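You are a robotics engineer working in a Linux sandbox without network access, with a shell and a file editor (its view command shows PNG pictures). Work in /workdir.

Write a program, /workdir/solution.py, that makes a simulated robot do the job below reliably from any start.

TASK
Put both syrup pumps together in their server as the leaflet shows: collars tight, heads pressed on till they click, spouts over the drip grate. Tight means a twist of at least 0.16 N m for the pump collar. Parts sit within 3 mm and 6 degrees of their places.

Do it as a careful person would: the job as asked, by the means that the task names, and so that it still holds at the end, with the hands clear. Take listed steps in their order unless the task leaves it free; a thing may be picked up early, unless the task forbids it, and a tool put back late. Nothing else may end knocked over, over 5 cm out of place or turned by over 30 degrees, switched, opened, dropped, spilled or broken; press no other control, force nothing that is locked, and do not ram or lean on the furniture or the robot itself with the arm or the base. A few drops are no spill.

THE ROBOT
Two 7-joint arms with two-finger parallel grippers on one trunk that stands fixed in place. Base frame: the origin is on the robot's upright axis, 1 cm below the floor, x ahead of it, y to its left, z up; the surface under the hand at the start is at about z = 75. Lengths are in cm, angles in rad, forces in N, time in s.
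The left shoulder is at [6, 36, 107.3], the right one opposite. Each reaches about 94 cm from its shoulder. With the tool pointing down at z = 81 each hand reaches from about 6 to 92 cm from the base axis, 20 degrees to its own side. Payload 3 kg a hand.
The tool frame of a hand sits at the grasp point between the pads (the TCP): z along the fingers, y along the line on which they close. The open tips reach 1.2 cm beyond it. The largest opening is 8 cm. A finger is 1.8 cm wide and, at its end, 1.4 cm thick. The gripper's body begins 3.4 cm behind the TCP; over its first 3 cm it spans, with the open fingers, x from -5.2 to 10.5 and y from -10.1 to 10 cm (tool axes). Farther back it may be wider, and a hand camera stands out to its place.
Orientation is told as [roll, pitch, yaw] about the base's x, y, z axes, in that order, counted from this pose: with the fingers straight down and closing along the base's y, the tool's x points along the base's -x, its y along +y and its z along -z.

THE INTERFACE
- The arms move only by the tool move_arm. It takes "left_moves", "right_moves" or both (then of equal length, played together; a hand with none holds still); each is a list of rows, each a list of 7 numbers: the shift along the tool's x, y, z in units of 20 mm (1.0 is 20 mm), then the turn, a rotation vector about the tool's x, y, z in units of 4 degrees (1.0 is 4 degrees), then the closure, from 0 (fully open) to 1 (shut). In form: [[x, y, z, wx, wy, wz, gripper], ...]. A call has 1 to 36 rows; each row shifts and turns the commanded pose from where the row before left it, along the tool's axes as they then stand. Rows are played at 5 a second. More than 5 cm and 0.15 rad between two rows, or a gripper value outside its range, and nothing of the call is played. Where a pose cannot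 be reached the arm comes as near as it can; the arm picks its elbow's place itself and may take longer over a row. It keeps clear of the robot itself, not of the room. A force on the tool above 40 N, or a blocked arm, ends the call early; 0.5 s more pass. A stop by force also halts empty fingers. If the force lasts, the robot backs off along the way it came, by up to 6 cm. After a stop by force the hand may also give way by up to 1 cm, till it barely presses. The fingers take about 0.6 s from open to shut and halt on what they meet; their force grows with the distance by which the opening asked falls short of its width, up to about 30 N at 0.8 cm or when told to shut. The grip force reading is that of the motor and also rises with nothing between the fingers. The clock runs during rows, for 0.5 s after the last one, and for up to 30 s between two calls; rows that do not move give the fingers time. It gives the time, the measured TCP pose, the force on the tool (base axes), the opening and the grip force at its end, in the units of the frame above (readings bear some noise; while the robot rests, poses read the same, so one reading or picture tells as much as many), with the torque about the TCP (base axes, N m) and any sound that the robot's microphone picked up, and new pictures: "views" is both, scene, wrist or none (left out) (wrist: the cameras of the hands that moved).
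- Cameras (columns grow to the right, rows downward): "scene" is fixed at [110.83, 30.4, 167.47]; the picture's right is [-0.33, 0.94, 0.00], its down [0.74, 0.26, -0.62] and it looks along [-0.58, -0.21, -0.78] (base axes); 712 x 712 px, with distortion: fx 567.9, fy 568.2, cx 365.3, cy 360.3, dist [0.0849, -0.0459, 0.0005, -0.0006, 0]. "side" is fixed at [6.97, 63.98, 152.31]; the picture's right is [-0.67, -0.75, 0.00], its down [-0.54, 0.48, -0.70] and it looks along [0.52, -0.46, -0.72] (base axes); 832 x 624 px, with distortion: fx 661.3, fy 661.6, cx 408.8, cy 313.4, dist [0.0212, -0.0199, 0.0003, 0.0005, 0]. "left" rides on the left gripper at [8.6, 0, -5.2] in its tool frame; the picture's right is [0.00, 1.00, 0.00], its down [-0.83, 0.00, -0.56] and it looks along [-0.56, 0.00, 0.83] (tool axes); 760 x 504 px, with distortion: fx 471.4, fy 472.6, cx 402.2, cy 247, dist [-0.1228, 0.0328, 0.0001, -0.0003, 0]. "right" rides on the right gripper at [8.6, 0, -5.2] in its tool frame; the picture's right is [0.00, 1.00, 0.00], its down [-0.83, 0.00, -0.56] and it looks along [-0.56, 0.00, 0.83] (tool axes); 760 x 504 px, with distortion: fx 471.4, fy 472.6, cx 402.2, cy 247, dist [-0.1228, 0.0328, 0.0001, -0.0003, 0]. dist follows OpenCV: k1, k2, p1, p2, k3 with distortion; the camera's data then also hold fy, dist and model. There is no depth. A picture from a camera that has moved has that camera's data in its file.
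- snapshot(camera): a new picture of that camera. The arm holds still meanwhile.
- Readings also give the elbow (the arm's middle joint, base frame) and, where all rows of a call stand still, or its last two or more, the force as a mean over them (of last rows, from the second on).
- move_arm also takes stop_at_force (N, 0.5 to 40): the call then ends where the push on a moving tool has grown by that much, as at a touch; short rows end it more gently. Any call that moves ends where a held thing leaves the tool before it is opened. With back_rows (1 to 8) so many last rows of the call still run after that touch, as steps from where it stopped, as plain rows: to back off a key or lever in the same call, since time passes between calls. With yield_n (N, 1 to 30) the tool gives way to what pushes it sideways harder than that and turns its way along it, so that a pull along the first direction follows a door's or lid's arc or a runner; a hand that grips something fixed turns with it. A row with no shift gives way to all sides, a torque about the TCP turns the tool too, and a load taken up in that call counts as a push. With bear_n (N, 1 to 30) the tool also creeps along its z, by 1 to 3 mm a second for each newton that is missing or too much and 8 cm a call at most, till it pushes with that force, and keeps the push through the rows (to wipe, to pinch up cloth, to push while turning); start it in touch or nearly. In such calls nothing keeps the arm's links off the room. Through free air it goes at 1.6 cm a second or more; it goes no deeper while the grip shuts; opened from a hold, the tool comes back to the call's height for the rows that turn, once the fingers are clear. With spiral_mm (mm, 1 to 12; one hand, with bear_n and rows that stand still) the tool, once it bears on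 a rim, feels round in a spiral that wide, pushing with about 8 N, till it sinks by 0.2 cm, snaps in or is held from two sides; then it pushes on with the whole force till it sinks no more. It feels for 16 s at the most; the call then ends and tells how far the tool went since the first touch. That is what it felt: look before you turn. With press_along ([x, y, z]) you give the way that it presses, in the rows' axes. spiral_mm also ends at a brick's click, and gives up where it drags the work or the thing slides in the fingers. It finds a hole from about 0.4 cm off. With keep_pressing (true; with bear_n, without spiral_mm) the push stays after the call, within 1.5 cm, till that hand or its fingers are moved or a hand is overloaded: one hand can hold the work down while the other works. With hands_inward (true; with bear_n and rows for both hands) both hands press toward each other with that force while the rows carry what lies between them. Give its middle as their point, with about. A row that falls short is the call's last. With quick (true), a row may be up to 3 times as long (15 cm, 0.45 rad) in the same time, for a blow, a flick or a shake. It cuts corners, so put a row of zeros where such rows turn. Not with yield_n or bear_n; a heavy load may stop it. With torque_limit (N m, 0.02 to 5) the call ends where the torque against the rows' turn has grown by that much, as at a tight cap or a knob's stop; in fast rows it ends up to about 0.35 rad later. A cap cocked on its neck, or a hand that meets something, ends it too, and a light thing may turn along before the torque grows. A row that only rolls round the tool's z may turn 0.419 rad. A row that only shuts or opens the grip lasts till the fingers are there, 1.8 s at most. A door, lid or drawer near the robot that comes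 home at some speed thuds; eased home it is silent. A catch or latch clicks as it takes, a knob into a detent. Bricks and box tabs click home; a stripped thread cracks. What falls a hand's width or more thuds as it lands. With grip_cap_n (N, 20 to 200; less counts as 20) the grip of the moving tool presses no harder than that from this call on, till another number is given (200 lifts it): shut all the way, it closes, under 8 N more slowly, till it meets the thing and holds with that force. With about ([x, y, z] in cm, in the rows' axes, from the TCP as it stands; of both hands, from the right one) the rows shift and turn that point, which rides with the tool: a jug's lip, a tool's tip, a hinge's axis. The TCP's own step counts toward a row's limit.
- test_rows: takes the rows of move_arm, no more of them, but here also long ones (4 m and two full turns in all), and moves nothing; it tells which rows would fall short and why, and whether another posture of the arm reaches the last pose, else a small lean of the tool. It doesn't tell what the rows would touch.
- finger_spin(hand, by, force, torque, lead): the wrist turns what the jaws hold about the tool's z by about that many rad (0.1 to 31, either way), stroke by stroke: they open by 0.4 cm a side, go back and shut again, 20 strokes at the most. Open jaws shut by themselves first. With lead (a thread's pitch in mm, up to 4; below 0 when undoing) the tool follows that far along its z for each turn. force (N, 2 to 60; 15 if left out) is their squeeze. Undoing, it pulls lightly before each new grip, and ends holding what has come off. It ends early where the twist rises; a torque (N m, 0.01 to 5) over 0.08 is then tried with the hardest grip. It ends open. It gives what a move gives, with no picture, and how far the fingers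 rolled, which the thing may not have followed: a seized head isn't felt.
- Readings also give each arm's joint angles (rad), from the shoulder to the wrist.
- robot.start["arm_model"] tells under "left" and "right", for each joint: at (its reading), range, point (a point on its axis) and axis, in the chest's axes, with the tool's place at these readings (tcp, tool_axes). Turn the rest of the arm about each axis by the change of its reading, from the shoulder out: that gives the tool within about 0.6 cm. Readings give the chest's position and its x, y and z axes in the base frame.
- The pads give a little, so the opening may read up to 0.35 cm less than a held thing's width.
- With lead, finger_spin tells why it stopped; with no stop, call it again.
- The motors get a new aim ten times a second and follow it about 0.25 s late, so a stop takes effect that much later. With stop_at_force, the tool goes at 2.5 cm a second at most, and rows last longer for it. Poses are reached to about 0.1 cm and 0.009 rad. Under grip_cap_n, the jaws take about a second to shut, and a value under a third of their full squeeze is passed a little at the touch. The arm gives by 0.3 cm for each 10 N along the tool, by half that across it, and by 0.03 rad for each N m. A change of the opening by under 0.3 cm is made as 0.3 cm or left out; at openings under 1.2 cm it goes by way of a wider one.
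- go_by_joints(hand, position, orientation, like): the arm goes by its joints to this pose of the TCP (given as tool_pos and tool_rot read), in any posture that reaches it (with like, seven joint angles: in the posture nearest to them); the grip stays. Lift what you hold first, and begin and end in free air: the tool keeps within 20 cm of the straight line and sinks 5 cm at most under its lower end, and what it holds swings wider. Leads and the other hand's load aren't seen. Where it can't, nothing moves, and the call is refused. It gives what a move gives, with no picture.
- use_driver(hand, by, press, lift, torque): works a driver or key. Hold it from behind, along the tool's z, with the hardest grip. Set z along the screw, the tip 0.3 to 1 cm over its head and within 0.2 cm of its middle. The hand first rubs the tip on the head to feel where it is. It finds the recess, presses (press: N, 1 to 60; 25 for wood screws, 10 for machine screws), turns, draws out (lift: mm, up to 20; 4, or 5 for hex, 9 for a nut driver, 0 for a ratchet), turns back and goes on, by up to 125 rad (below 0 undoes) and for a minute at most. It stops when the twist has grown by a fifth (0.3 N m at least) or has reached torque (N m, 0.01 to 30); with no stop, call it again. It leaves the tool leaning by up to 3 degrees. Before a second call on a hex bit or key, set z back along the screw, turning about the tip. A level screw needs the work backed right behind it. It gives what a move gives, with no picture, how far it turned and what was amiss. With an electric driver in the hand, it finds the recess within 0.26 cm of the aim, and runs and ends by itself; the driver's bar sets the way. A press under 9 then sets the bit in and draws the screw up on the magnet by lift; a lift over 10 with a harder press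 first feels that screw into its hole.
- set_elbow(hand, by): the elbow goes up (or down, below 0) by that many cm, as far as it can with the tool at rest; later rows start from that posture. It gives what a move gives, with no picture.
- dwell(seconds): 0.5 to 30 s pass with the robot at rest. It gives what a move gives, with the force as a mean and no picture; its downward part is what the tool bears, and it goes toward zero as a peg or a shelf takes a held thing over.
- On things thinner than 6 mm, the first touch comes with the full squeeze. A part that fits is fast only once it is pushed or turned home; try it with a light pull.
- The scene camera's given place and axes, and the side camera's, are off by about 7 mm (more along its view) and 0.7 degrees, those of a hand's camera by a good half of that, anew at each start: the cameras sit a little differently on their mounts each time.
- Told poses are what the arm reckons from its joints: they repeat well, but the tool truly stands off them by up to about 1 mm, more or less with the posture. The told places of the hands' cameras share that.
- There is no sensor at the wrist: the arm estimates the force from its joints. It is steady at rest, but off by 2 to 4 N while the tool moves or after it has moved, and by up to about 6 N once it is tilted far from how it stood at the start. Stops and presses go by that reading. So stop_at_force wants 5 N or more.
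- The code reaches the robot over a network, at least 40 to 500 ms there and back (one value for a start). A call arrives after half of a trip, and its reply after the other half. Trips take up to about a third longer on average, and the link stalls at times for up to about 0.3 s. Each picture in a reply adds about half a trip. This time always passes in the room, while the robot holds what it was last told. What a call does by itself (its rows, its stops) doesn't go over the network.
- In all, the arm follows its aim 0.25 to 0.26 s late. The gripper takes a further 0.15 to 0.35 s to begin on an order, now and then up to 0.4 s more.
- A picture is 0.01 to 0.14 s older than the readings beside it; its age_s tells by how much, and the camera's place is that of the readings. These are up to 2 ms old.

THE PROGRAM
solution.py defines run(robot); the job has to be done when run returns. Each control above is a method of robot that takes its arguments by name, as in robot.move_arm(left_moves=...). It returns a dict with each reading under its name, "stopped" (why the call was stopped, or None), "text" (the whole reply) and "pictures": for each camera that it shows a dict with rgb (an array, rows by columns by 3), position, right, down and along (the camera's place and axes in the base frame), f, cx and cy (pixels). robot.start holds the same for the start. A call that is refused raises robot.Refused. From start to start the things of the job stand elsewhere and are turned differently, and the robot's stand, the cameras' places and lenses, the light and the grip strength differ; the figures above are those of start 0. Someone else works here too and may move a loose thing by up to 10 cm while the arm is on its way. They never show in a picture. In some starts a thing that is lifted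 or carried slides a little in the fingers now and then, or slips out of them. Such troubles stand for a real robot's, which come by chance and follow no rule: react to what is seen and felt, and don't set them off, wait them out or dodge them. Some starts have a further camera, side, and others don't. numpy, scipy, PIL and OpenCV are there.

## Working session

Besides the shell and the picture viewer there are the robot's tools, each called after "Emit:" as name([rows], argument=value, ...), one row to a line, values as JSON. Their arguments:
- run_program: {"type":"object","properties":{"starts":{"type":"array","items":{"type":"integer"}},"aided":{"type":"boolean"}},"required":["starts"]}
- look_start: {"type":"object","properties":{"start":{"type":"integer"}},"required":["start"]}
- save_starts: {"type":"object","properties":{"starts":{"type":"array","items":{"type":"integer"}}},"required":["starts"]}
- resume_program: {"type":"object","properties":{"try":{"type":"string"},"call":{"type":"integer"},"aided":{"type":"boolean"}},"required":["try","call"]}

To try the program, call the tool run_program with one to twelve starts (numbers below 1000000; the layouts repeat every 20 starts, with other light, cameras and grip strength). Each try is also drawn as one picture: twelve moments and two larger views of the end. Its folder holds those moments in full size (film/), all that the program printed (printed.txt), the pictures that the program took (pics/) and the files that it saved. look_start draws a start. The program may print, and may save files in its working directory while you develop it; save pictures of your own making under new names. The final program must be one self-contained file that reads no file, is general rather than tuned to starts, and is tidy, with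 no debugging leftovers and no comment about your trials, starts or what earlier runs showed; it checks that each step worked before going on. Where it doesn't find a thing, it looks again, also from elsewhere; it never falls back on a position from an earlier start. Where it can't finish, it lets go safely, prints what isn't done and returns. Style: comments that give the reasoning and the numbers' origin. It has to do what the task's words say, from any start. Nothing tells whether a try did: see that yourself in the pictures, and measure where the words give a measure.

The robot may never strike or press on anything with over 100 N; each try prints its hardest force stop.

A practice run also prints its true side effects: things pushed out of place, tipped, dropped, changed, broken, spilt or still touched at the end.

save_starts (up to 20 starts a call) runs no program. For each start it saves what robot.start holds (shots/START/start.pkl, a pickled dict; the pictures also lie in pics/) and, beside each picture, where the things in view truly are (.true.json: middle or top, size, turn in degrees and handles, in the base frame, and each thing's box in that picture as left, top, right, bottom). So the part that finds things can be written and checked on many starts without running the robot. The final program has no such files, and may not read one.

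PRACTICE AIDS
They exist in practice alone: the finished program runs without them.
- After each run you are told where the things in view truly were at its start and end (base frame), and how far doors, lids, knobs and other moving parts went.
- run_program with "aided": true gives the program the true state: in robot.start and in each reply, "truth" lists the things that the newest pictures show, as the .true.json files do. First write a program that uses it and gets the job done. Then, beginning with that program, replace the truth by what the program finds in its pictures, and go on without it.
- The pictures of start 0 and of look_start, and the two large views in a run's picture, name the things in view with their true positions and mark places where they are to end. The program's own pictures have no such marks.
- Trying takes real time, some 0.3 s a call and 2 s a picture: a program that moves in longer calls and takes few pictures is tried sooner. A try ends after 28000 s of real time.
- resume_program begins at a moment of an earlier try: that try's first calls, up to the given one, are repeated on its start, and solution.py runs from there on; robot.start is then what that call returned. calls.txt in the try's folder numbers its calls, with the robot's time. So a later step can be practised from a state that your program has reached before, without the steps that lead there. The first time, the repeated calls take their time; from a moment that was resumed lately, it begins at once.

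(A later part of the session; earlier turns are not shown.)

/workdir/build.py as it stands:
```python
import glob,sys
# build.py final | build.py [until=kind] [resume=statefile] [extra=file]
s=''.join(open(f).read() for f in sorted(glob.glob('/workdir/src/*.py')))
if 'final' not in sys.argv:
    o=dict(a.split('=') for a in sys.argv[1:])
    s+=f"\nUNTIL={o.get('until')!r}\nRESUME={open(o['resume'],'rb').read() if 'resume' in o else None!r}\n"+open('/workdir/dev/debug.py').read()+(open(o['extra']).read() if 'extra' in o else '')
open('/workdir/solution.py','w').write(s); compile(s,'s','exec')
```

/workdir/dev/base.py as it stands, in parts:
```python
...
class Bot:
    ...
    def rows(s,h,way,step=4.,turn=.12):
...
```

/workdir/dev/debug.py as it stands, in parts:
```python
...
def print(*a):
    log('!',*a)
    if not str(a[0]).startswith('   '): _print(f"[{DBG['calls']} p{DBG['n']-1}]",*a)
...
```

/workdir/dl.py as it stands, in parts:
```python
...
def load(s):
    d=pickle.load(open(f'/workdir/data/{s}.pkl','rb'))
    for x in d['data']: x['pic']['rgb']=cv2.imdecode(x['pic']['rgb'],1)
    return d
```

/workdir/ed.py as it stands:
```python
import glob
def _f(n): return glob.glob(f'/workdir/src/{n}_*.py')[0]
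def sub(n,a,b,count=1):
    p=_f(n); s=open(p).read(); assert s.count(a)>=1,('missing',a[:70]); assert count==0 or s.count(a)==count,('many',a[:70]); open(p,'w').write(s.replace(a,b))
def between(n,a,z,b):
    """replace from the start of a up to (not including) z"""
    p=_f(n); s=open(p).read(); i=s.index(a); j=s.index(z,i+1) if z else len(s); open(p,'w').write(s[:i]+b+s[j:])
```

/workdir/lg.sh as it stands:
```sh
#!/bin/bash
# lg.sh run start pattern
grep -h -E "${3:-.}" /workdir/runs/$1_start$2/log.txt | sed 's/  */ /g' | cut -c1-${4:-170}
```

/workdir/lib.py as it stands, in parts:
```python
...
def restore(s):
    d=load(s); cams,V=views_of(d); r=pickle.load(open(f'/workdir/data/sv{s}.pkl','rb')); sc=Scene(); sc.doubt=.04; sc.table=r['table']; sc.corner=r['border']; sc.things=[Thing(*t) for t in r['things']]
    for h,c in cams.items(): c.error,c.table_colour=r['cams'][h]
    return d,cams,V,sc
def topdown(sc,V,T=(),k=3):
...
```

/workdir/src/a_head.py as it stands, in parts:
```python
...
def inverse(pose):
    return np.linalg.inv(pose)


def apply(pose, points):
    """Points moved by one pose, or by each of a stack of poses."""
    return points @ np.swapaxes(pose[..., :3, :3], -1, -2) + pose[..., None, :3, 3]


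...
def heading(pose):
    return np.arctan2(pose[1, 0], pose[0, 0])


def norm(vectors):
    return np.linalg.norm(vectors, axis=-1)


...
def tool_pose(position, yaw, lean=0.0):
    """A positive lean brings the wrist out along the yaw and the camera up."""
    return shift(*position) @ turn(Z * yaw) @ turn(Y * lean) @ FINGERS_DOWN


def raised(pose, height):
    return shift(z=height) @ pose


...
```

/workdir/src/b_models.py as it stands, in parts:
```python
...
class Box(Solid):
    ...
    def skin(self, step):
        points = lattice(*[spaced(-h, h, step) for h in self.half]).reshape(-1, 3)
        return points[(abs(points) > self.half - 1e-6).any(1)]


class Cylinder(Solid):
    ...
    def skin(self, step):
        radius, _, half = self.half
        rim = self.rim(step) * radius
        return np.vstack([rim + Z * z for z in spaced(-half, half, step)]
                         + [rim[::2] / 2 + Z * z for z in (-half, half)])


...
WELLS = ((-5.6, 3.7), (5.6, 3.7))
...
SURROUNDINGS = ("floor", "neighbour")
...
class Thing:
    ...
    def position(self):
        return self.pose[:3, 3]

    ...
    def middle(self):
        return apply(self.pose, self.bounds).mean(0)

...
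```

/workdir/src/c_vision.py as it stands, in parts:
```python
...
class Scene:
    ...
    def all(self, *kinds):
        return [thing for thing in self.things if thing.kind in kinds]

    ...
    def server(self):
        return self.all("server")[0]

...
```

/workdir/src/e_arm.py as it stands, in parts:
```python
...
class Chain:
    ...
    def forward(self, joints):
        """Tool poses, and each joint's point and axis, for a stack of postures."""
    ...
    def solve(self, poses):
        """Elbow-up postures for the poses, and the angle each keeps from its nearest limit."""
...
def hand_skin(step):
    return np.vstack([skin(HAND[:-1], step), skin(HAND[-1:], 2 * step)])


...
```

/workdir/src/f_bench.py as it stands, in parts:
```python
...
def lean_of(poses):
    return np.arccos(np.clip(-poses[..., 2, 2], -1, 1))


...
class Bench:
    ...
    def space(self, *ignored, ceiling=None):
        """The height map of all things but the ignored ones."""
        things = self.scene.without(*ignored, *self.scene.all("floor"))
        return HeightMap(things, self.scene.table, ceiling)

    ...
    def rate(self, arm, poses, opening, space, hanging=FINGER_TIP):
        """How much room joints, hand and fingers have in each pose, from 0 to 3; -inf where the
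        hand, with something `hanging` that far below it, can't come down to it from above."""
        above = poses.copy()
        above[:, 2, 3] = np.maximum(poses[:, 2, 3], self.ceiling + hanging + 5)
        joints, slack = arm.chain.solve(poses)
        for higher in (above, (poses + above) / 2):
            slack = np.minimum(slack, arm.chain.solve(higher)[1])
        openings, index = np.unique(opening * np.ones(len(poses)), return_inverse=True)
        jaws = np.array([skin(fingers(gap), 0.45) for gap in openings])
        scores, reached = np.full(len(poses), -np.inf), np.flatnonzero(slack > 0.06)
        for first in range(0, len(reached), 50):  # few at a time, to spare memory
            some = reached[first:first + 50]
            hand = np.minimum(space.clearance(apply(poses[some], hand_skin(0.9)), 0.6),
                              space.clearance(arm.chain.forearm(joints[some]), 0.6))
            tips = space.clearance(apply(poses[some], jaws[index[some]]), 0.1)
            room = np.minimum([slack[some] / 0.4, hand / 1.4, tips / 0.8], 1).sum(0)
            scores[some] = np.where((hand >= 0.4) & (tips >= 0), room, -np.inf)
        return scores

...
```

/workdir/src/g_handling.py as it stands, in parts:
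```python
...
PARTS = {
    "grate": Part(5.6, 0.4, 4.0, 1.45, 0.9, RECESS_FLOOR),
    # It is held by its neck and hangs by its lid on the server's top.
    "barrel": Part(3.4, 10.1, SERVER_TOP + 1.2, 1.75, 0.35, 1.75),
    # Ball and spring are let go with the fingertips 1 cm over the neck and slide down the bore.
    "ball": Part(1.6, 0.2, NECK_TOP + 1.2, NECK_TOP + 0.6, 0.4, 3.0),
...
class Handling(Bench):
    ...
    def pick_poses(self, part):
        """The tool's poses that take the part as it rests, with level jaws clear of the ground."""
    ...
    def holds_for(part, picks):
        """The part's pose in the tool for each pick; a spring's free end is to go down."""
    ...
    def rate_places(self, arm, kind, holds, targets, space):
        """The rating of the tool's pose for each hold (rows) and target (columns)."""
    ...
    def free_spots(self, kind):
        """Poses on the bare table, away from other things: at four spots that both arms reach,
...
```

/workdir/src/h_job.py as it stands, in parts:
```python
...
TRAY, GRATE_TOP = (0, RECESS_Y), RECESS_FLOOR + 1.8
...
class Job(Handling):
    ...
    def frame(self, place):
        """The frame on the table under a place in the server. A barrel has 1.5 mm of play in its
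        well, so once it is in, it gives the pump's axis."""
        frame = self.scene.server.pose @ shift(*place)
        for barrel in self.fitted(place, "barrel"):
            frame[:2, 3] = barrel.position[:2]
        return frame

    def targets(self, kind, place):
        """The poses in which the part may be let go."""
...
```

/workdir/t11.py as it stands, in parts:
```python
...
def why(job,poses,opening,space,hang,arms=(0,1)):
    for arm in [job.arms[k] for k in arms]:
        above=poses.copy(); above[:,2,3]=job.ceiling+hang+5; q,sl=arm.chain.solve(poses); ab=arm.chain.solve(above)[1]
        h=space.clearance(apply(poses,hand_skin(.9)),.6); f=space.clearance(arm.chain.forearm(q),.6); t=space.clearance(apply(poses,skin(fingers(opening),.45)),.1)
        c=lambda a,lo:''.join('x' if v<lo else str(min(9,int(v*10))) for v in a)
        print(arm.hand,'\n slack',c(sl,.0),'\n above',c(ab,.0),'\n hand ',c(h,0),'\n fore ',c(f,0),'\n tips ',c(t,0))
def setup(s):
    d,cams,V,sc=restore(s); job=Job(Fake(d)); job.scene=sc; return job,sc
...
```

```bash
cd /workdir && cat > t32.py <<'E'
from t11 import *
job,sc=setup(2); p=sc.all('grate')[0]; print(p.position,sc.server.position,heading(sc.server.pose)); P=job.pick_poses(p); why(job,P,6.9,job.space(p),1.6)
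T=job.targets('grate',TRAY)
loose=[x for x in sc.all(*PARTS)]
for sp in (job.space(p),job.space(*loose)):
  for a in job.arms: print(np.isfinite(job.rate_places(a,'grate',job.holds_for(p,P),T,sp)).sum(0))
S=job.free_spots('grate'); print(len(S),np.unique(S[:,:2,3].round(),axis=0))
for a in job.arms: print(np.isfinite(job.rate_places(a,'grate',job.holds_for(p,P),S,job.space(p))).sum(1))
for a in job.arms:
    q,sl=a.chain.solve(P); pts=a.chain.forward(q)[1]; print(a.hand,norm(pts[:,5]-a.chain.points[1]*(1,-1,1)).round())
    A=P.copy(); A[:,2,3]=job.ceiling+6.6
    q,sl=a.chain.solve(A); pts=a.chain.forward(q)[1]; print(a.hand,norm(pts[:,5]-a.chain.points[1]*(1,-1,1)).round())
    hand = apply(P, hand_skin(6))[..., :2]; print(norm(hand - a.chain.shoulder[:2] * (1, -1)).min(1).round())
d,cams,V,_=restore(2); cv2.imwrite('v/a.png',topdown(sc,V,k=5))
E
python3 t32.py | cut -c1-300
```

```text
[28.2  21.26 73.88] [49.58 10.12 73.88] 1.6352631773178201
left 
 slack xxxxxxx2x1xx2x1xxxx3x1x03xx5x3x13x6030 
 above x1xxxxx2x0xx10xxxxx3x1xx1xx4x2x02x6x2x 
 hand  xx4499xx9x99xxx999xx9x89x8xx9xx8xxxxxx 
 fore  99999999999999999999999999999999999999 
 tips  99999999999999999999999999999999999999
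right 
 slack 3x4x0x5x0x0x1x2x008x0x0x200x0x0x30xx5x 
 above 6x0x0x8x0x0x4x5x0x0x0x0x300x0x0x30xx5x 
 hand  xx4499xx9x99xxx999xx9x89x8xx9xx8xxxxxx 
 fore  99999999999999999999999999999999999999 
 tips  99999999999999999999999999999999999999
[4 4 0 0]
[7 7 0 0]
[4 4 7 7]
[7 7 0 0]
68 [[ 34. -32.]
 [ 42. -32.]
 [ 50. -32.]
 [ 70.  16.]
 [ 78.  20.]
 [ 78.  28.]]
[29 37 48 48 37 29 43 24 49 49 24 43 22 48 49 49 48 22 47  9 38 38  9 47  8  8 43  9 22 22  9 43  0  0  4  4  0  0]
[5 5 4 4 5 5 5 8 5 5 8 5 6 5 5 5 5 6 5 8 7 7 8 5 5 5 8 8 7 7 8 8 0 0 6 6 0 0]
left [59. 59. 65. 65. 70. 70. 64. 58. 70. 66. 75. 73. 58. 64. 66. 70. 73. 75. 54. 55. 61. 62. 69. 69. 55. 69. 59. 52. 66. 58. 73. 65. 52. 73. 50. 77. 50. 77.]
left [59. 59. 64. 64. 69. 69. 60. 56. 65. 62. 70. 67. 56. 60. 62. 65. 67. 70. 59. 54. 66. 59. 72. 65. 54. 72. 58. 51. 66. 56. 73. 62. 51. 73. 48. 75. 48. 75.]
[47. 47. 52. 53. 58. 60. 48. 44. 53. 51. 59. 58. 44. 48. 51. 54. 57. 61. 48. 42. 55. 49. 61. 55. 42. 62. 49. 40. 56. 45. 63. 51. 40. 63. 39. 64. 39. 64.]
right [38. 38. 32. 32. 26. 26. 36. 38. 29. 33. 23. 28. 38. 36. 33. 29. 28. 23. 32. 36. 26. 31. 20. 27. 36. 20. 29. 38. 23. 32. 18. 27. 38. 18. 42. 17. 42. 17.]
right [37. 37. 30. 30. 24. 24. 34. 39. 28. 32. 21. 26. 39. 34. 32. 28. 26. 21. 31. 39. 24. 33. 19. 27. 39. 19. 27. 39. 21. 33. 16. 26. 39. 16. 41. 13. 41. 13.]
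[27. 23. 19. 18. 12. 12. 24. 24. 16. 19. 10. 13. 28. 22. 20. 16. 13. 10. 20. 26. 14. 20.  8. 14. 29.  8. 16. 28. 12. 22.  7. 15. 30.  7. 30.  6. 31.  6.]
```

View /workdir/v/a.png

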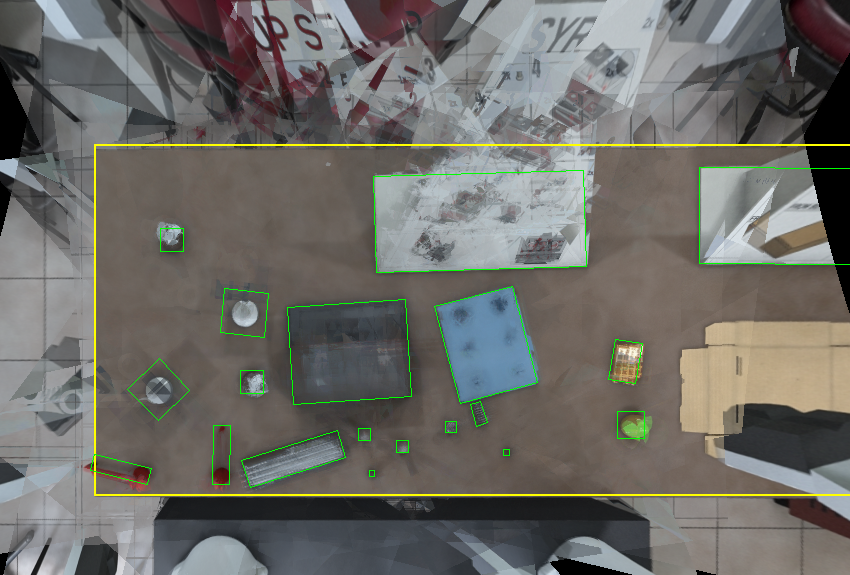

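```bash
cd /workdir && cat dev/x7.py | cut -c1-260; ls runs/032* runs/033* | head -30; cat t28.py t29.py | cut -c1-260
```

```text
def run(robot):
    job=Job(robot); DBG['job']=job; rng=np.random.default_rng(int(robot.start['left_tool_pos'][0]*100)); out=[]
    def to(arm,p):
        q=arm.chain.solve(p[None])[0][0]; a=Rotation.from_matrix((p@FINGERS_DOWN)[:3,:3]).as_euler('xyz')
        return arm.command(robot.go_by_joints,p,hand=arm.hand,like=q.tolist(),position=p[:3,3].tolist(),orientation=a.tolist()),q
    for A,B in (job.arms[::-1],job.arms):
        to(B,tool_pose((50,30*B.side,112),0)); to(B,tool_pose((22,72*B.side,112),.4*B.side)); n=0
        while n<(110 if A.side<0 else 50):
            y=rng.uniform(-3.2,3.2); l=rng.choice([0,.2,-.2,.4,-.4,.6,.8]); p=tool_pose((rng.uniform(22,60),rng.uniform(10,52)*B.side,rng.uniform(99,112)),y,l); q,sl=A.chain.solve(p[None])
            if sl[0]<.03 or (q[0,3]>1.2 and p[0,3]>33): continue
            h=shift(*((50,12*B.side,108)-p[:3,3])*.5)@p
            if A.chain.solve(h[None])[1][0]<.05: continue
            t0,q0=to(A,h)
            if t0: to(A,tool_pose((50,0,110),0)); t0,q0=to(A,h)
            t,q=to(A,p); n+=1; out.append((A.hand,p,q,t0,t,A.reading('joint angles')))
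    pickle.dump(out,open('reach.pkl','wb'))
runs/032_start39:
calls.txt
film
film.png
log.txt
pics
printed.txt
solution.py

runs/033_start22:
calls.txt
film
film.png
log.txt
pics
printed.txt
reach.pkl
solution.py
from t11 import *
job,sc=setup(2); D=pickle.load(open('runs/033_start22/reach.pkl','rb')); rows=[]
for p in (tool_pose((25,36,100),0),tool_pose((30.6,40.3,103),-1.5),tool_pose((30.6,40.3,101),-1.7,.2),tool_pose((30.6,40.3,101),1.4,.2),tool_pose((30.6,40.3,101),1.4,-.2)): q=job.arms[1].chain.solve(p[None])[0][0]; D.append(("right",p,q,0,"x",q))
for h,p,q,t0,t,got in D:
    A=job.arms[h=='right']; B=job.arms[h=='left']; _,P,ax=A.chain.forward(q[None]); P=P[0]; S=B.chain.shoulder*(1,1,0)+Z*107.3
    seg=lambda a,b:norm(np.linspace(a,b,30)-S).min()
    bul=ax[0,5]*A.chain.sense*7
    rows.append((h[0],'X' if t else 'D' if abs(got-q).max()>.15 else '.',q[3],seg(P[3],P[5]),seg(P[5]+bul,P[5]+bul+9*unit(P[3]-P[5])),seg(p[:3,3]-10*p[:3,2],p[:3,3]-29*p[:3,2]),norm(apply(p,hand_skin(2))-S).min(),q[5],bool(t0),abs(got-q).max()))
print(A.chain.range.T, len(rows),sum(r[1]!='.' for r in rows))
f=lambda r:' '.join(x if isinstance(x,str) else f'{x:.2f}' if x<5 else f'{x:.0f}' for x in r)
for r in sorted(rows,key=lambda r:min(r[3:7]))[:28]: print(f(r))
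print()
for r in sorted(rows,key=lambda r:r[2]):
    if r[1]!='.' and min(r[3:7])>20 : print(f(r))
print(np.sort([r[2] for r in rows if r[1]=='.'])[:20])
print('--')
for r in sorted(rows,key=lambda r:r[4]):
    if r[1]=='X' or r[4]<27 or r[-1]>.25: print(f(r))
from lib import *
sc,V=first('031_22'); b=sc.all('board')[0]; print(b.position,np.degrees(heading(b.pose))); cv2.imwrite('v/a.png',topdown(sc,V,k=5))
print([ (v.x['truth'] and [(t['centre'],t['yaw']) for t in v.x['truth'] if 'board' in t['name']]) for v in shot('031_22',10,38)[1]])
```

```bash
cd /workdir && cat > t33.py <<'E'
from t11 import *
job,sc=setup(2); D=pickle.load(open('runs/033_start22/reach.pkl','rb')); rows=[]
for p in (tool_pose((25,36,100),0),tool_pose((30.6,40.3,103),-1.5),tool_pose((30.6,40.3,101),-1.7,.2),tool_pose((30.6,40.3,101),1.4,.2),tool_pose((30.6,40.3,101),1.4,-.2)): q=job.arms[1].chain.solve(p[None])[0][0]; D.append(("right",p,q,0,"guess",q))
for h,p,q,t0,t,got in D:
    A=job.arms[h=='right']; P=A.chain.forward(q[None])[1][0]; S=A.chain.points[1]*(1,-1,1)
    rows.append((norm(P[5]-S).round(1),norm(apply(p,hand_skin(6))[:,:2]-S[:2]).min().round(1),h[0],abs(got-q).max().round(2),str(t)[:90],p[:3,3].round()))
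for r in sorted(rows,key=lambda r:r[0])[:40]: print(*r)
E
python3 t33.py | cut -c1-200; ./lg.sh 031 22 '!|pick head' | head -20; ./lg.sh 031 39 '!|pick head' | head
```

```text
23.1 7.9 r 0.0 guess [ 25.  36. 100.]
25.6 13.4 r 0.0 guess [ 31.  40. 101.]
25.7 13.6 r 0.0 guess [ 31.  40. 101.]
26.0 15.6 l 0.8 the robot refused (it found no way there; nothing moved) [ 37. -40. 103.]
27.3 14.4 r 0.0 guess [ 31.  40. 103.]
28.9 17.0 r 0.06 None [ 33.  16. 105.]
29.0 14.1 r 0.18 the robot refused (it found no way there; nothing moved) [ 29.  26. 101.]
29.5 15.8 r 0.03 None [ 42.  45. 110.]
29.8 14.7 r 0.06 None [ 30.  31. 101.]
29.8 16.8 r 0.07 None [ 33.  36. 102.]
29.8 23.4 l 0.0 None [ 39. -39. 100.]
29.9 14.8 r 0.06 None [30. 28. 99.]
29.9 17.6 r 0.06 None [ 32.  29. 102.]
30.3 16.2 r 0.03 None [ 35.  39. 110.]
30.3 18.8 l 0.01 None [ 36. -32. 102.]
30.7 14.3 r 0.06 None [ 29.  19. 108.]
31.3 15.0 r 0.02 None [ 31.  38. 109.]
31.4 16.0 l 0.04 None [ 30. -26. 106.]
31.5 17.1 r 0.02 None [ 30.  35. 102.]
31.7 17.5 r 0.0 None [ 27.  35. 103.]
31.9 19.6 r 0.05 None [ 30.  37. 106.]
32.0 15.8 r 0.05 None [ 33.  34. 109.]
32.0 21.4 l 0.03 None [ 39. -19. 106.]
32.1 17.3 r 0.02 None [ 26.  27. 104.]
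32.1 15.9 r 0.03 None [ 32.  28. 104.]
32.2 14.8 r 0.0 guess [ 31.  40. 101.]
32.3 16.8 r 0.01 None [ 26.  32. 103.]
32.3 14.8 l 0.06 None [ 32. -22. 106.]
32.8 19.1 r 0.03 None [ 30.  32. 102.]
33.3 21.5 l 0.0 None [ 41. -38. 107.]
33.4 22.9 r 0.04 None [ 41.  33. 102.]
33.5 25.4 r 0.01 None [ 54.  30. 100.]
33.5 20.1 r 0.03 None [ 50.  34. 108.]
33.6 24.1 l 0.02 None [ 50. -35. 100.]
33.8 14.7 r 0.01 None [ 27.  35. 111.]
34.0 15.0 r 0.0 None [ 29.  24. 106.]
34.0 20.0 r 0.02 None [24. 21. 99.]
34.3 20.0 r 0.05 None [ 33.  31. 104.]
34.5 22.8 r 0.08 None [ 32.  36. 102.]
35.1 15.3 r 0.04 None [ 25.  17. 106.]
[59 p17] ! grate: the hand met something on its way to the grate
[64 p18] ! grate: the grate is not seen where it was
[95 p24] ! grate: the grate was put down to be taken anew
[137 p31] ! rests [0.59 0.42 0.27 0.63 0.29 0.29 0.3 0.3 0.3 0.33 0.34 0.47 0.42 0.38 0.38 0.38 0.36 0.35 0.35 0.31]
[164 p35] ! rests [0.65 0.33 0.32 0.44 0.25 0.27 0.27 0.27 0.28 0.3 0.34 0.39 0.4 0.32 0.31 0.31 0.3 0.31 0.3 0.28]
[182 p38] ! barrel: the board is not seen where it was
[269 p56] ! bore ball -0.15 [-0.49 -1.36 -1.39 -1.19 -0.33]
[299 p61] ! bore ball -0.03 [-0.45 -1.48 -1.52 -1.37 -0.42]
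[330 p66] ! bore spring -0.18 [-0.5 -0.69 -0.44 -0.41 -0.25]
[364 p72] ! bore spring -0.19 [-0.64 -0.9 -0.56 -0.48 -0.37]
[534 p89] ! strokes 17 -0.17 [-0.03 -0. 0.01 -0.01 0.03 -0. -0.03 0.15 0.21 0.54 0.51]
[646 p98] ! strokes 14 -0.07 [-0.07 0.01 -0.18 -0.01 -0.06 0.05 0.05 -0.01 -0.06 -0.05 0.29 0.55 0.42]
[653 p100] pick head right [24.78 35.88 72.93] lean 0.2 
[661 p101] ! head: the arm fell short
[661 p101] pick head right [24.86 35.94 72.93] lean 0.2 
[670 p102] ! head: the arm fell short
[670 p102] pick head right [24.86 35.94 72.93] lean 0.2 
[679 p103] ! head: the arm fell short
[679 p103] pick head right [24.87 35.96 72.93] lean 0.2 
[688 p104] ! head: the arm fell short
[88 p22] ! rests [0.67 0.72 0.7 0.58 0.42 0.43 0.43 0.43 0.43 0.44 0.46 0.63 0.69 0.43 0.42 0.37 0.37 0.37 0.35 0.35]
[115 p26] ! rests [0.76 0.7 0.72 0.63 0.43 0.44 0.44 0.46 0.47 0.5 0.53 0.73 0.69 0.43 0.43 0.35 0.36 0.36 0.35 0.34]
[155 p34] ! barrel: the barrel is not seen where it was
[172 p39] ! barrel: the server is not seen where it was
[238 p53] ! bore ball -0.11 [-0.42 -1.21 -1.21 -1.04 -0.3 ]
[264 p58] ! bore ball -0.14 [-0.37 -1.21 -1.25 -1.02 -0.23]
[291 p63] ! bore spring -0.25 [-0.52 -0.68 -0.51 -0.45 -0.26]
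[321 p68] ! bore spring -0.15 [-0.42 -0.65 -0.41 -0.42 -0.25]
[504 p85] ! strokes 17 -0.45 [-0.01 -0.15 0.04 -0.01 0.05 0.21 -0.02 0.02 0.27 0.24 0.42 0.2 0.1 0.38]
[615 p94] ! strokes 18 -0.29 [ 0.05 -0.03 -0.04 -0.04 -0.02 -0.06 0.01 0. 0.31 0.23 0.29 0.52]
```

```bash
cd /workdir && python3 - <<'E'
from ed import *
between('e','        # The robot keeps a hand 9 cm','        near += [','''        # The robot keeps the wrist 29 cm from the other shoulder's joint (here 10 cm count as
        # 1 rad), and a hand 9 cm from the axis of its own shoulder and 15 cm from the other's.
        slack = np.minimum(slack, (norm(points[:, 5] - self.points[1] * (1, -1, 1)) - 28.6) / 10)
        hand = apply(poses, hand_skin(6))[..., :2]
        near = [norm(hand - self.shoulder[:2] * (1, mirror)).min(1) < room
                for mirror, room in ((1, 9), (-1, 15))]
''')
E
python3 build.py && (OMP_NUM_THREADS=1 python3 t10.py 2 19 1 > /tmp/a.txt & OMP_NUM_THREADS=1 python3 t10.py 13 6 7 > /tmp/b.txt; wait; cat /tmp/a.txt /tmp/b.txt | cut -c1-260)
```

```text
grate: the grate was put down to be taken anew
head: no hand can get at the head
head: no hand can get at the head
head: no hand can get at the head
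head: no hand can get at the head
head: no hand can get at the head
head: no hand can get at the head
head: no hand can get at the head
head: no hand can get at the head
head: no hand can get at the head
head: no hand can get at the head
Stopped: the head could not be fitted. Not done: head.
2 graR0.0 graR0.4 barL0.0 barL0.0 balL0.0 balR0.0 sprL0.0 sprL0.4 pluR0.0 pluR0.0 colL0.0 [l18] colR0.0 [l14] heaL0.4 347 calls 34 s
Both pumps are put together.
19 graR0.2 barL0.0 barL0.0 balL0.0 balL0.2 sprL0.0 sprR0.0 pluL0.0 pluL0.2 colL0.0 [l17] colL0.2 [r18] heaL0.4 heaL0.4 351 calls 26 s
Both pumps are put together.
1 graL0.2 barL0.0 barL0.2 balL0.0 balL0.2 sprL0.0 sprL0.0 pluR0.0 pluR0.0 colR0.0 [l18] colR0.2 [r15] heaL0.0 heaL0.6 345 calls 27 s
Both pumps are put together.
13 graL0.2 sprL0.2 barL0.0 barL0.0 balL0.2 balL0.4 sprL0.2 sprL0.0 pluL0.0 pluR0.0 colR0.0 [l14] colL0.0 [l17] heaL0.6 heaL0.8 377 calls 43 s
Both pumps are put together.
6 pluL0.0 graL0.4 barL0.0 barL0.0 balL0.0 balR0.2 sprR0.0 sprL0.0 pluL0.0 pluL0.2 colL0.0 [l15] colL0.6 [l17] heaL0.2 heaR0.2 363 calls 37 s
Both pumps are put together.
7 graR0.4 barL0.0 barL0.0 balR0.2 balR0.2 sprL0.0 sprR0.4 pluR0.0 pluL0.2 colL0.0 [l14] colL0.0 [l16] heaR0.0 heaL0.4 360 calls 26 s
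```

```bash
cd /workdir && cat > t32.py <<'E'
from t11 import *
job,sc=setup(2); sc.things=[t for t in sc.things if t.kind not in PARTS or t.kind=='head']+[Thing('plunger',raised(job.frame(WELLS[0]),9.75)),Thing('head',raised(job.frame(WELLS[0]),17.1),fitted=WELLS[0])]
print(job.arms[0].chain.range.T, job.arms[0].chain.points)
for p in sc.all('head')[:2]:
    P=job.pick_poses(p); print(p.position,heading(p.pose)); why(job,P,4.7,job.space(p),1.8)
    for a in job.arms:
      if abs(p.position[1]-36)<2:
        A=P.copy(); A[:,2,3]=job.ceiling+6.8
        for k in range(len(P)):
            q,sl=a.chain.solve(np.array([P[k],(P[k]+A[k])/2,A[k]]))
            if sl[0]>0.02: print(a.hand,k,lean_of(P[k]).round(1),sl,q[0],q[2],norm(a.chain.forward(q)[1][:,5]-a.chain.points[1]*(1,-1,1)).round(1),norm(apply(P[k],hand_skin(6))[:,:2]-(6,36)).min().round(1))
E
python3 t32.py | cut -c1-220 | head -70
```

```text
[[-2.86 -1.73 -2.86  0.1  -2.86 -0.58 -3.65]
 [ 2.86  1.73  2.86  3.04  2.86  3.12  2.08]] [[  6.    36.01 107.32]
 [  6.    36.01 107.32]
 [ -4.9   33.59 136.88]
 [  2.54  35.62 139.79]
 [ 39.96  45.48 133.06]
 [ 39.96  45.48 133.06]
 [ 48.48  47.69 122.36]]
[24.86 35.77 73.88] 1.5526087028077715
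left 
 slack xxxxxxxxxxxxxxxxxxxxxxxxxxxxxxxxxxxxxxxxxxxxxxxxxxxxxxx1111xxxxxxxxxxxxxxx 
 above xxxxxxxxxxxxxxxxxxxxxxxxxxxxxxxxxxx0010000100xxxxxxxxxx1111xxxxxxxxxxxxxxx 
 hand  999999999999999999999999999999999999999999999999999999999xxxxxxx99999xxxxx 
 fore  99999999999999999999999999999999999999999999999999999999999999999999999999 
 tips  99999999999999999999999999999999999999999999999999999999999999999999999999
right 
 slack xxxxxxxxxxxxxxxxxxxxxxxxxxxxxxxxxxxxxxxxxxxxxxxxxxxxxxxxxxxxxxxxxxxxxxxxxx 
 above xxxxxxxxxxxxxxxxxxxxxxxxxxxxxxxxxxxxxx0xxxx0xxxxxxxxxxx0x0xxxxxxxxxxxxxxxx 
 hand  999999999999999999999999999999999999999999999999999999999xxxxxxx99999xxxxx 
 fore  99999999999999999999999999999999999999999999999999999999999999999999999999 
 tips  99999999999999999999999999999999999999999999999999999999999999999999999999
left 55 0.6 [0.1  0.04 0.17] [ 0.11  0.21  0.    2.93 -0.43  0.6   0.  ] [ 0.21 -0.71  0.    2.87 -0.18  1.57 -0.27] [73.7 71.5 72.3] 13.5
left 56 0.6 [0.1  0.04 0.17] [-0.08  0.21  0.    2.93  0.43  0.6  -0.  ] [-0.18 -0.71  0.    2.86  0.18  1.57  0.27] [77.9 78.6 80.6] 13.5
left 57 0.6 [0.1  0.04 0.17] [ 0.11  0.21  0.    2.93 -0.44  0.6  -3.14] [ 0.21 -0.71  0.    2.87 -0.18  1.57 -3.41] [73.7 71.5 72.3] 16.5
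left 58 0.6 [0.1  0.04 0.17] [-0.08  0.21  0.    2.93  0.43  0.6  -3.14] [-0.18 -0.71  0.    2.86  0.18  1.57 -2.87] [77.9 78.6 80.6] 16.6
[25.1  51.78 73.88] 2.8985442346660477
left 
 slack xxxxxxxxxxxxxxx0001100011xxxxxxxxx11111111111xxxxxxxxx1222222xxxxxxxx01xxxxx 
 above xxxxxxxxxxxxxxx1110011100xxxxxxxxxx2221122211xxxxxxxxxx313321xxxxxxxxxxxxxxx 
 hand  999999999999999999999999999999999999999999999999899999999xxxxxxxxx99999xxxxx 
 fore  9999999999999999999999999999999999999999999999999999999999999999999999999999 
 tips  9999999999999999999999999999999999999999999999999999999999999999999999999999
right 
 slack xxxxxxxxxxxxxxxxxxxxxxxxxxxxxxxxxxxxxxxxxxxxxxxxxxxxxxxxxxxxxxxxxxxxxxxxxxxx 
 above xxxxxxxxxxxxxxxxxxxxxxxxxxxxxxxxxxxxxxxxxxxxxxxxxxxxxxxxxxxxxxxxxxxxxxxxxxxx 
 hand  999999999999999999999999999999999999999999999999899999999xxxxxxxxx99999xxxxx 
 fore  999999999999999999x9999x99999999999999999999999999x9999999999x99999999999999 
 tips  9999999999999999999999999999999999999999999999999999999999999999999999999999
```

```bash
cd /workdir && python3 - <<'E'
from ed import *
sub('f','''        for higher in (above, (poses + above) / 2):
            slack = np.minimum(slack, arm.chain.solve(higher)[1])
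''','''        for higher in (above, (poses + above) / 2):  # up there no last corrections need room
            slack = np.minimum(slack, arm.chain.solve(higher)[1] + 0.05)
''')
sub('e','(1, -1, 1)) - 28.6) / 10)','(1, -1, 1)) - 29) / 10)')
E
cat > t34.py <<'E'
from t11 import *
# where do the things lie in the 20 layouts
R={}
for s in range(20):
    r=pickle.load(open(f'data/sv{s}.pkl','rb')); T=[Thing(*t) for t in r['things']]; b=[t for t in T if t.kind=='board'][0]; sv=[t for t in T if t.kind=='server'][0]
    sk={t:apply(t.pose,skin(t.solids,.7))[:,:2] for t in T if t.kind not in SURROUNDINGS}
    for t in sk:
        if t.position[2]>r['table']+.5 and not t.lies: continue
        d=min(norm(sk[t][::3,None]-sk[o][::3]).min() for o in sk if o is not t) if t.kind in PARTS else 0
        R.setdefault(t.kind,[]).append([*t.middle[:2],d,norm(sk[t][::3,None]-sk[sv][::3]).min() if t.kind in PARTS else 0,*apply(inverse(r['border']),t.middle)[0,:2]])
    print(s,r['border'][:2,3],round(heading(r['border']),2),round(r['table'],1),sv.position[:2],round(np.degrees(heading(sv.pose))))
for k,v in R.items(): v=np.array(v); print(k,len(v),v.min(0).round(1),v.max(0).round(1))
E
python3 t34.py | cut -c1-200
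```

```text
0 [32. 58.] 0.0 74.9 [59.53  9.32] -168
1 [24.61 60.76] -0.01 74.3 [53.62  6.75] 93
2 [21. 61.] 0.0 73.9 [49.58 10.12] 94
3 [41.3  44.99] -0.05 73.4 [65.1 -4.4] -99
4 [33.65 64.67] -0.01 74.6 [59.42 17.31] -89
5 [33.18 48.08] 0.06 74.3 [61.25 -1.35] 101
6 [23.63 62.77] -0.01 73.4 [49.09 16.49] -91
7 [31.14 52.8 ] -0.04 74.0 [54.09  4.23] -92
8 [28.35 38.02] 0.1 73.1 [57.01 -6.67] -84
9 [35.45 60.23] 0.06 73.9 [61.38 14.52] -92
10 [20.86 53.88] 0.04 73.5 [50.98  3.97] -112
11 [42.77 61.55] -0.06 74.9 [80.47 25.33] -65
12 [29. 61.] 0.0 74.8 [52.78 12.  ] -95
13 [20.31 56.63] 0.03 74.5 [46.63 10.17] -90
14 [28.74 54.47] 0.08 74.6 [54.53  6.31] -84
15 [35.09 55.07] -0.09 74.7 [58.76  4.08] -111
16 [33.56 49.18] -0.09 74.6 [53.23 -0.66] -91
17 [30.91 47.68] -0.08 73.6 [56.06  0.19] -99
18 [29.22 43.59] -0.05 74.4 [57.96 -2.64] 177
19 [22.7  57.95] 0.04 73.2 [53.28 11.32] 175
board 20 [ 46.5 -34.7   0.    0.   22.1 -80.5] [ 70.4 -12.3   0.    0.   33.1 -71.4]
server 20 [ 46.6  -6.7   0.    0.   21.9 -53.7] [ 80.5  25.3   0.    0.   39.8 -33.9]
leaflet 34 [  75.7  -90.9    0.     0.    52.4 -143.6] [109.4  -0.4   0.    0.   70.7 -62.6]
grate 20 [ 27.4 -12.2   2.1   2.1   5.1 -61.1] [ 52.3  21.3   8.2  13.4  12.5 -39.7]
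barrel 40 [ 34.1   8.7   1.9   2.2   9.6 -36.5] [85.5 56.5  9.4 26.5 49.9 -4.3]
head 40 [ 26.1  12.5   2.1   3.8   3.9 -34.2] [75.3 55.8 12.4 31.9 47.6 -4. ]
cup 20 [  34.9  -67.7    0.     0.    12.1 -108.9] [  55.4  -43.5    0.     0.    15.6 -106.5]
waffle 20 [  47.7  -65.1    0.     0.    24.4 -107.7] [  67.8  -42.4    0.     0.    28.1 -105.1]
collar 40 [ 29.7  -0.9   2.3   3.3   1.  -53.3] [89.2 51.8 12.6 32.5 51.1 -3.7]
plunger 33 [ 28.2 -43.6   0.1   1.3   4.4 -94. ] [ 78.6  12.2   7.2  40.4  44.  -50.2]
spring 35 [ 28.9 -45.    0.2   3.    3.5 -92.7] [ 77.3   1.5   9.8  34.7  43.1 -45.9]
ball 35 [ 25.3 -50.4   1.4   4.   -0.1 -94.1] [ 74.5   5.8  10.6  41.4  42.5 -41.9]
```

```bash
cd /workdir && cat > t36.py <<'E'
from t11 import *
for s in range(20):
    r=pickle.load(open(f'data/sv{s}.pkl','rb')); T=[Thing(*t) for t in r['things']]; B=inverse(r['border'])
    f=lambda k:[t for t in T if t.kind==k][0]
    print(s,[(k,int(np.degrees(heading(B@f(k).pose)))) for k in('board','grate','leaflet')],(B@f('leaflet').pose)[:2,3].round(),[t.kind for t in T if t.lies],[t.kind for t in T if t.position[2]>r['table']+.5 and not t.lies], [t.kind for t in T if t.kind in SURROUNDINGS+('leaflet',)])
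E
python3 t36.py | cut -c1-220; cat t22.py | cut -c1-200
```

```text
0 [('board', -84), ('grate', 86), ('leaflet', -92)] [ 57. -69.] [] ['plunger'] ['floor', 'leaflet']
1 [('board', -90), ('grate', 70), ('leaflet', -83)] [ 55. -75.] [] [] ['floor', 'leaflet', 'leaflet']
2 [('board', -75), ('grate', 107), ('leaflet', -88)] [ 55. -77.] ['spring'] [] ['floor', 'leaflet', 'leaflet']
3 [('board', -97), ('grate', 109), ('leaflet', -88)] [ 52. -82.] [] ['plunger', 'spring'] ['floor', 'leaflet']
4 [('board', -98), ('grate', 92), ('leaflet', -89)] [ 58. -65.] [] ['plunger', 'plunger'] ['floor', 'leaflet', 'leaflet']
5 [('board', -92), ('grate', 75), ('leaflet', -89)] [ 55. -75.] ['plunger'] [] ['floor', 'leaflet', 'leaflet']
6 [('board', -96), ('grate', 114), ('leaflet', -93)] [ 57. -63.] [] ['spring'] ['floor', 'leaflet', 'leaflet']
7 [('board', -94), ('grate', 85), ('leaflet', -90)] [ 58. -76.] ['spring'] ['plunger'] ['floor', 'leaflet', 'leaflet']
8 [('board', -83), ('grate', 76), ('leaflet', -83)] [ 55. -72.] [] ['ball'] ['floor', 'leaflet']
9 [('board', -90), ('grate', 84), ('leaflet', -84)] [ 53. -79.] [] ['ball', 'ball'] ['floor', 'leaflet', 'leaflet']
10 [('board', -90), ('grate', 97), ('leaflet', -93)] [ 55. -68.] [] ['spring', 'spring'] ['floor', 'leaflet', 'leaflet']
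11 [('board', -85), ('grate', 85), ('leaflet', -88)] [ 56. -74.] ['spring'] ['spring'] ['floor', 'leaflet', 'leaflet']
12 [('board', -90), ('grate', 91), ('leaflet', -90)] [ 59. -73.] [] [] ['floor', 'leaflet', 'leaflet']
13 [('board', -90), ('grate', 90), ('leaflet', -91)] [ 56. -74.] [] [] ['floor', 'leaflet', 'leaflet']
14 [('board', -89), ('grate', 89), ('leaflet', -85)] [ 54. -69.] [] [] ['floor', 'leaflet']
15 [('board', -87), ('grate', 96), ('leaflet', -93)] [ 55. -73.] ['spring', 'spring'] ['plunger'] ['floor', 'leaflet', 'leaflet']
16 [('board', -93), ('grate', 96), ('leaflet', -83)] [ 55. -68.] [] ['ball'] ['floor', 'leaflet']
17 [('board', -95), ('grate', 85), ('leaflet', -86)] [ 56. -66.] ['plunger'] [] ['floor', 'leaflet', 'leaflet']
18 [('board', -88), ('grate', 88), ('leaflet', -87)] [ 54. -79.] [] ['ball'] ['floor', 'leaflet']
19 [('board', -90), ('grate', 90), ('leaflet', -90)] [ 56. -72.] [] ['plunger'] ['floor', 'leaflet', 'leaflet']
from t11 import *
# dropped collars and springs at random places near where they were taken
for s in map(int,sys.argv[1:]):
    rng=np.random.default_rng(s); done=set()
    def drop(self,part,arm,pose):
        pick(self,part,arm,pose); n=(part.kind,len([p for p in self.scene.all(part.kind) if p.fitted]))
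        if part.kind in('collar','spring') and n not in done:
            done.add(n); sp=self.space()
            for _ in range(999):
                p=part.position+np.r_[rng.normal(0,4,2),0]; p[2]=self.scene.ground(p); R=RESTS[part.kind]; t=Thing(part.kind,shift(*p)@turn(Z*rng.uniform(0,6.3))@R[-1 if n[1] else 1][0]); B=apply(t.po
                if sp.height(B).max()<=p[2]+.05 and self.scene.inside_border(B).min()>0: break
            self.scene.things.append(t); arm.load=None; LOG.append('DROP'); raise Failed('drop')
    Handling.pick=drop; Handling.check_way_up=lambda *a:0
    lib.print=lambda *a,**k:print(*a) if 'Stopped' in a[0] else 0
    dry(s)
```

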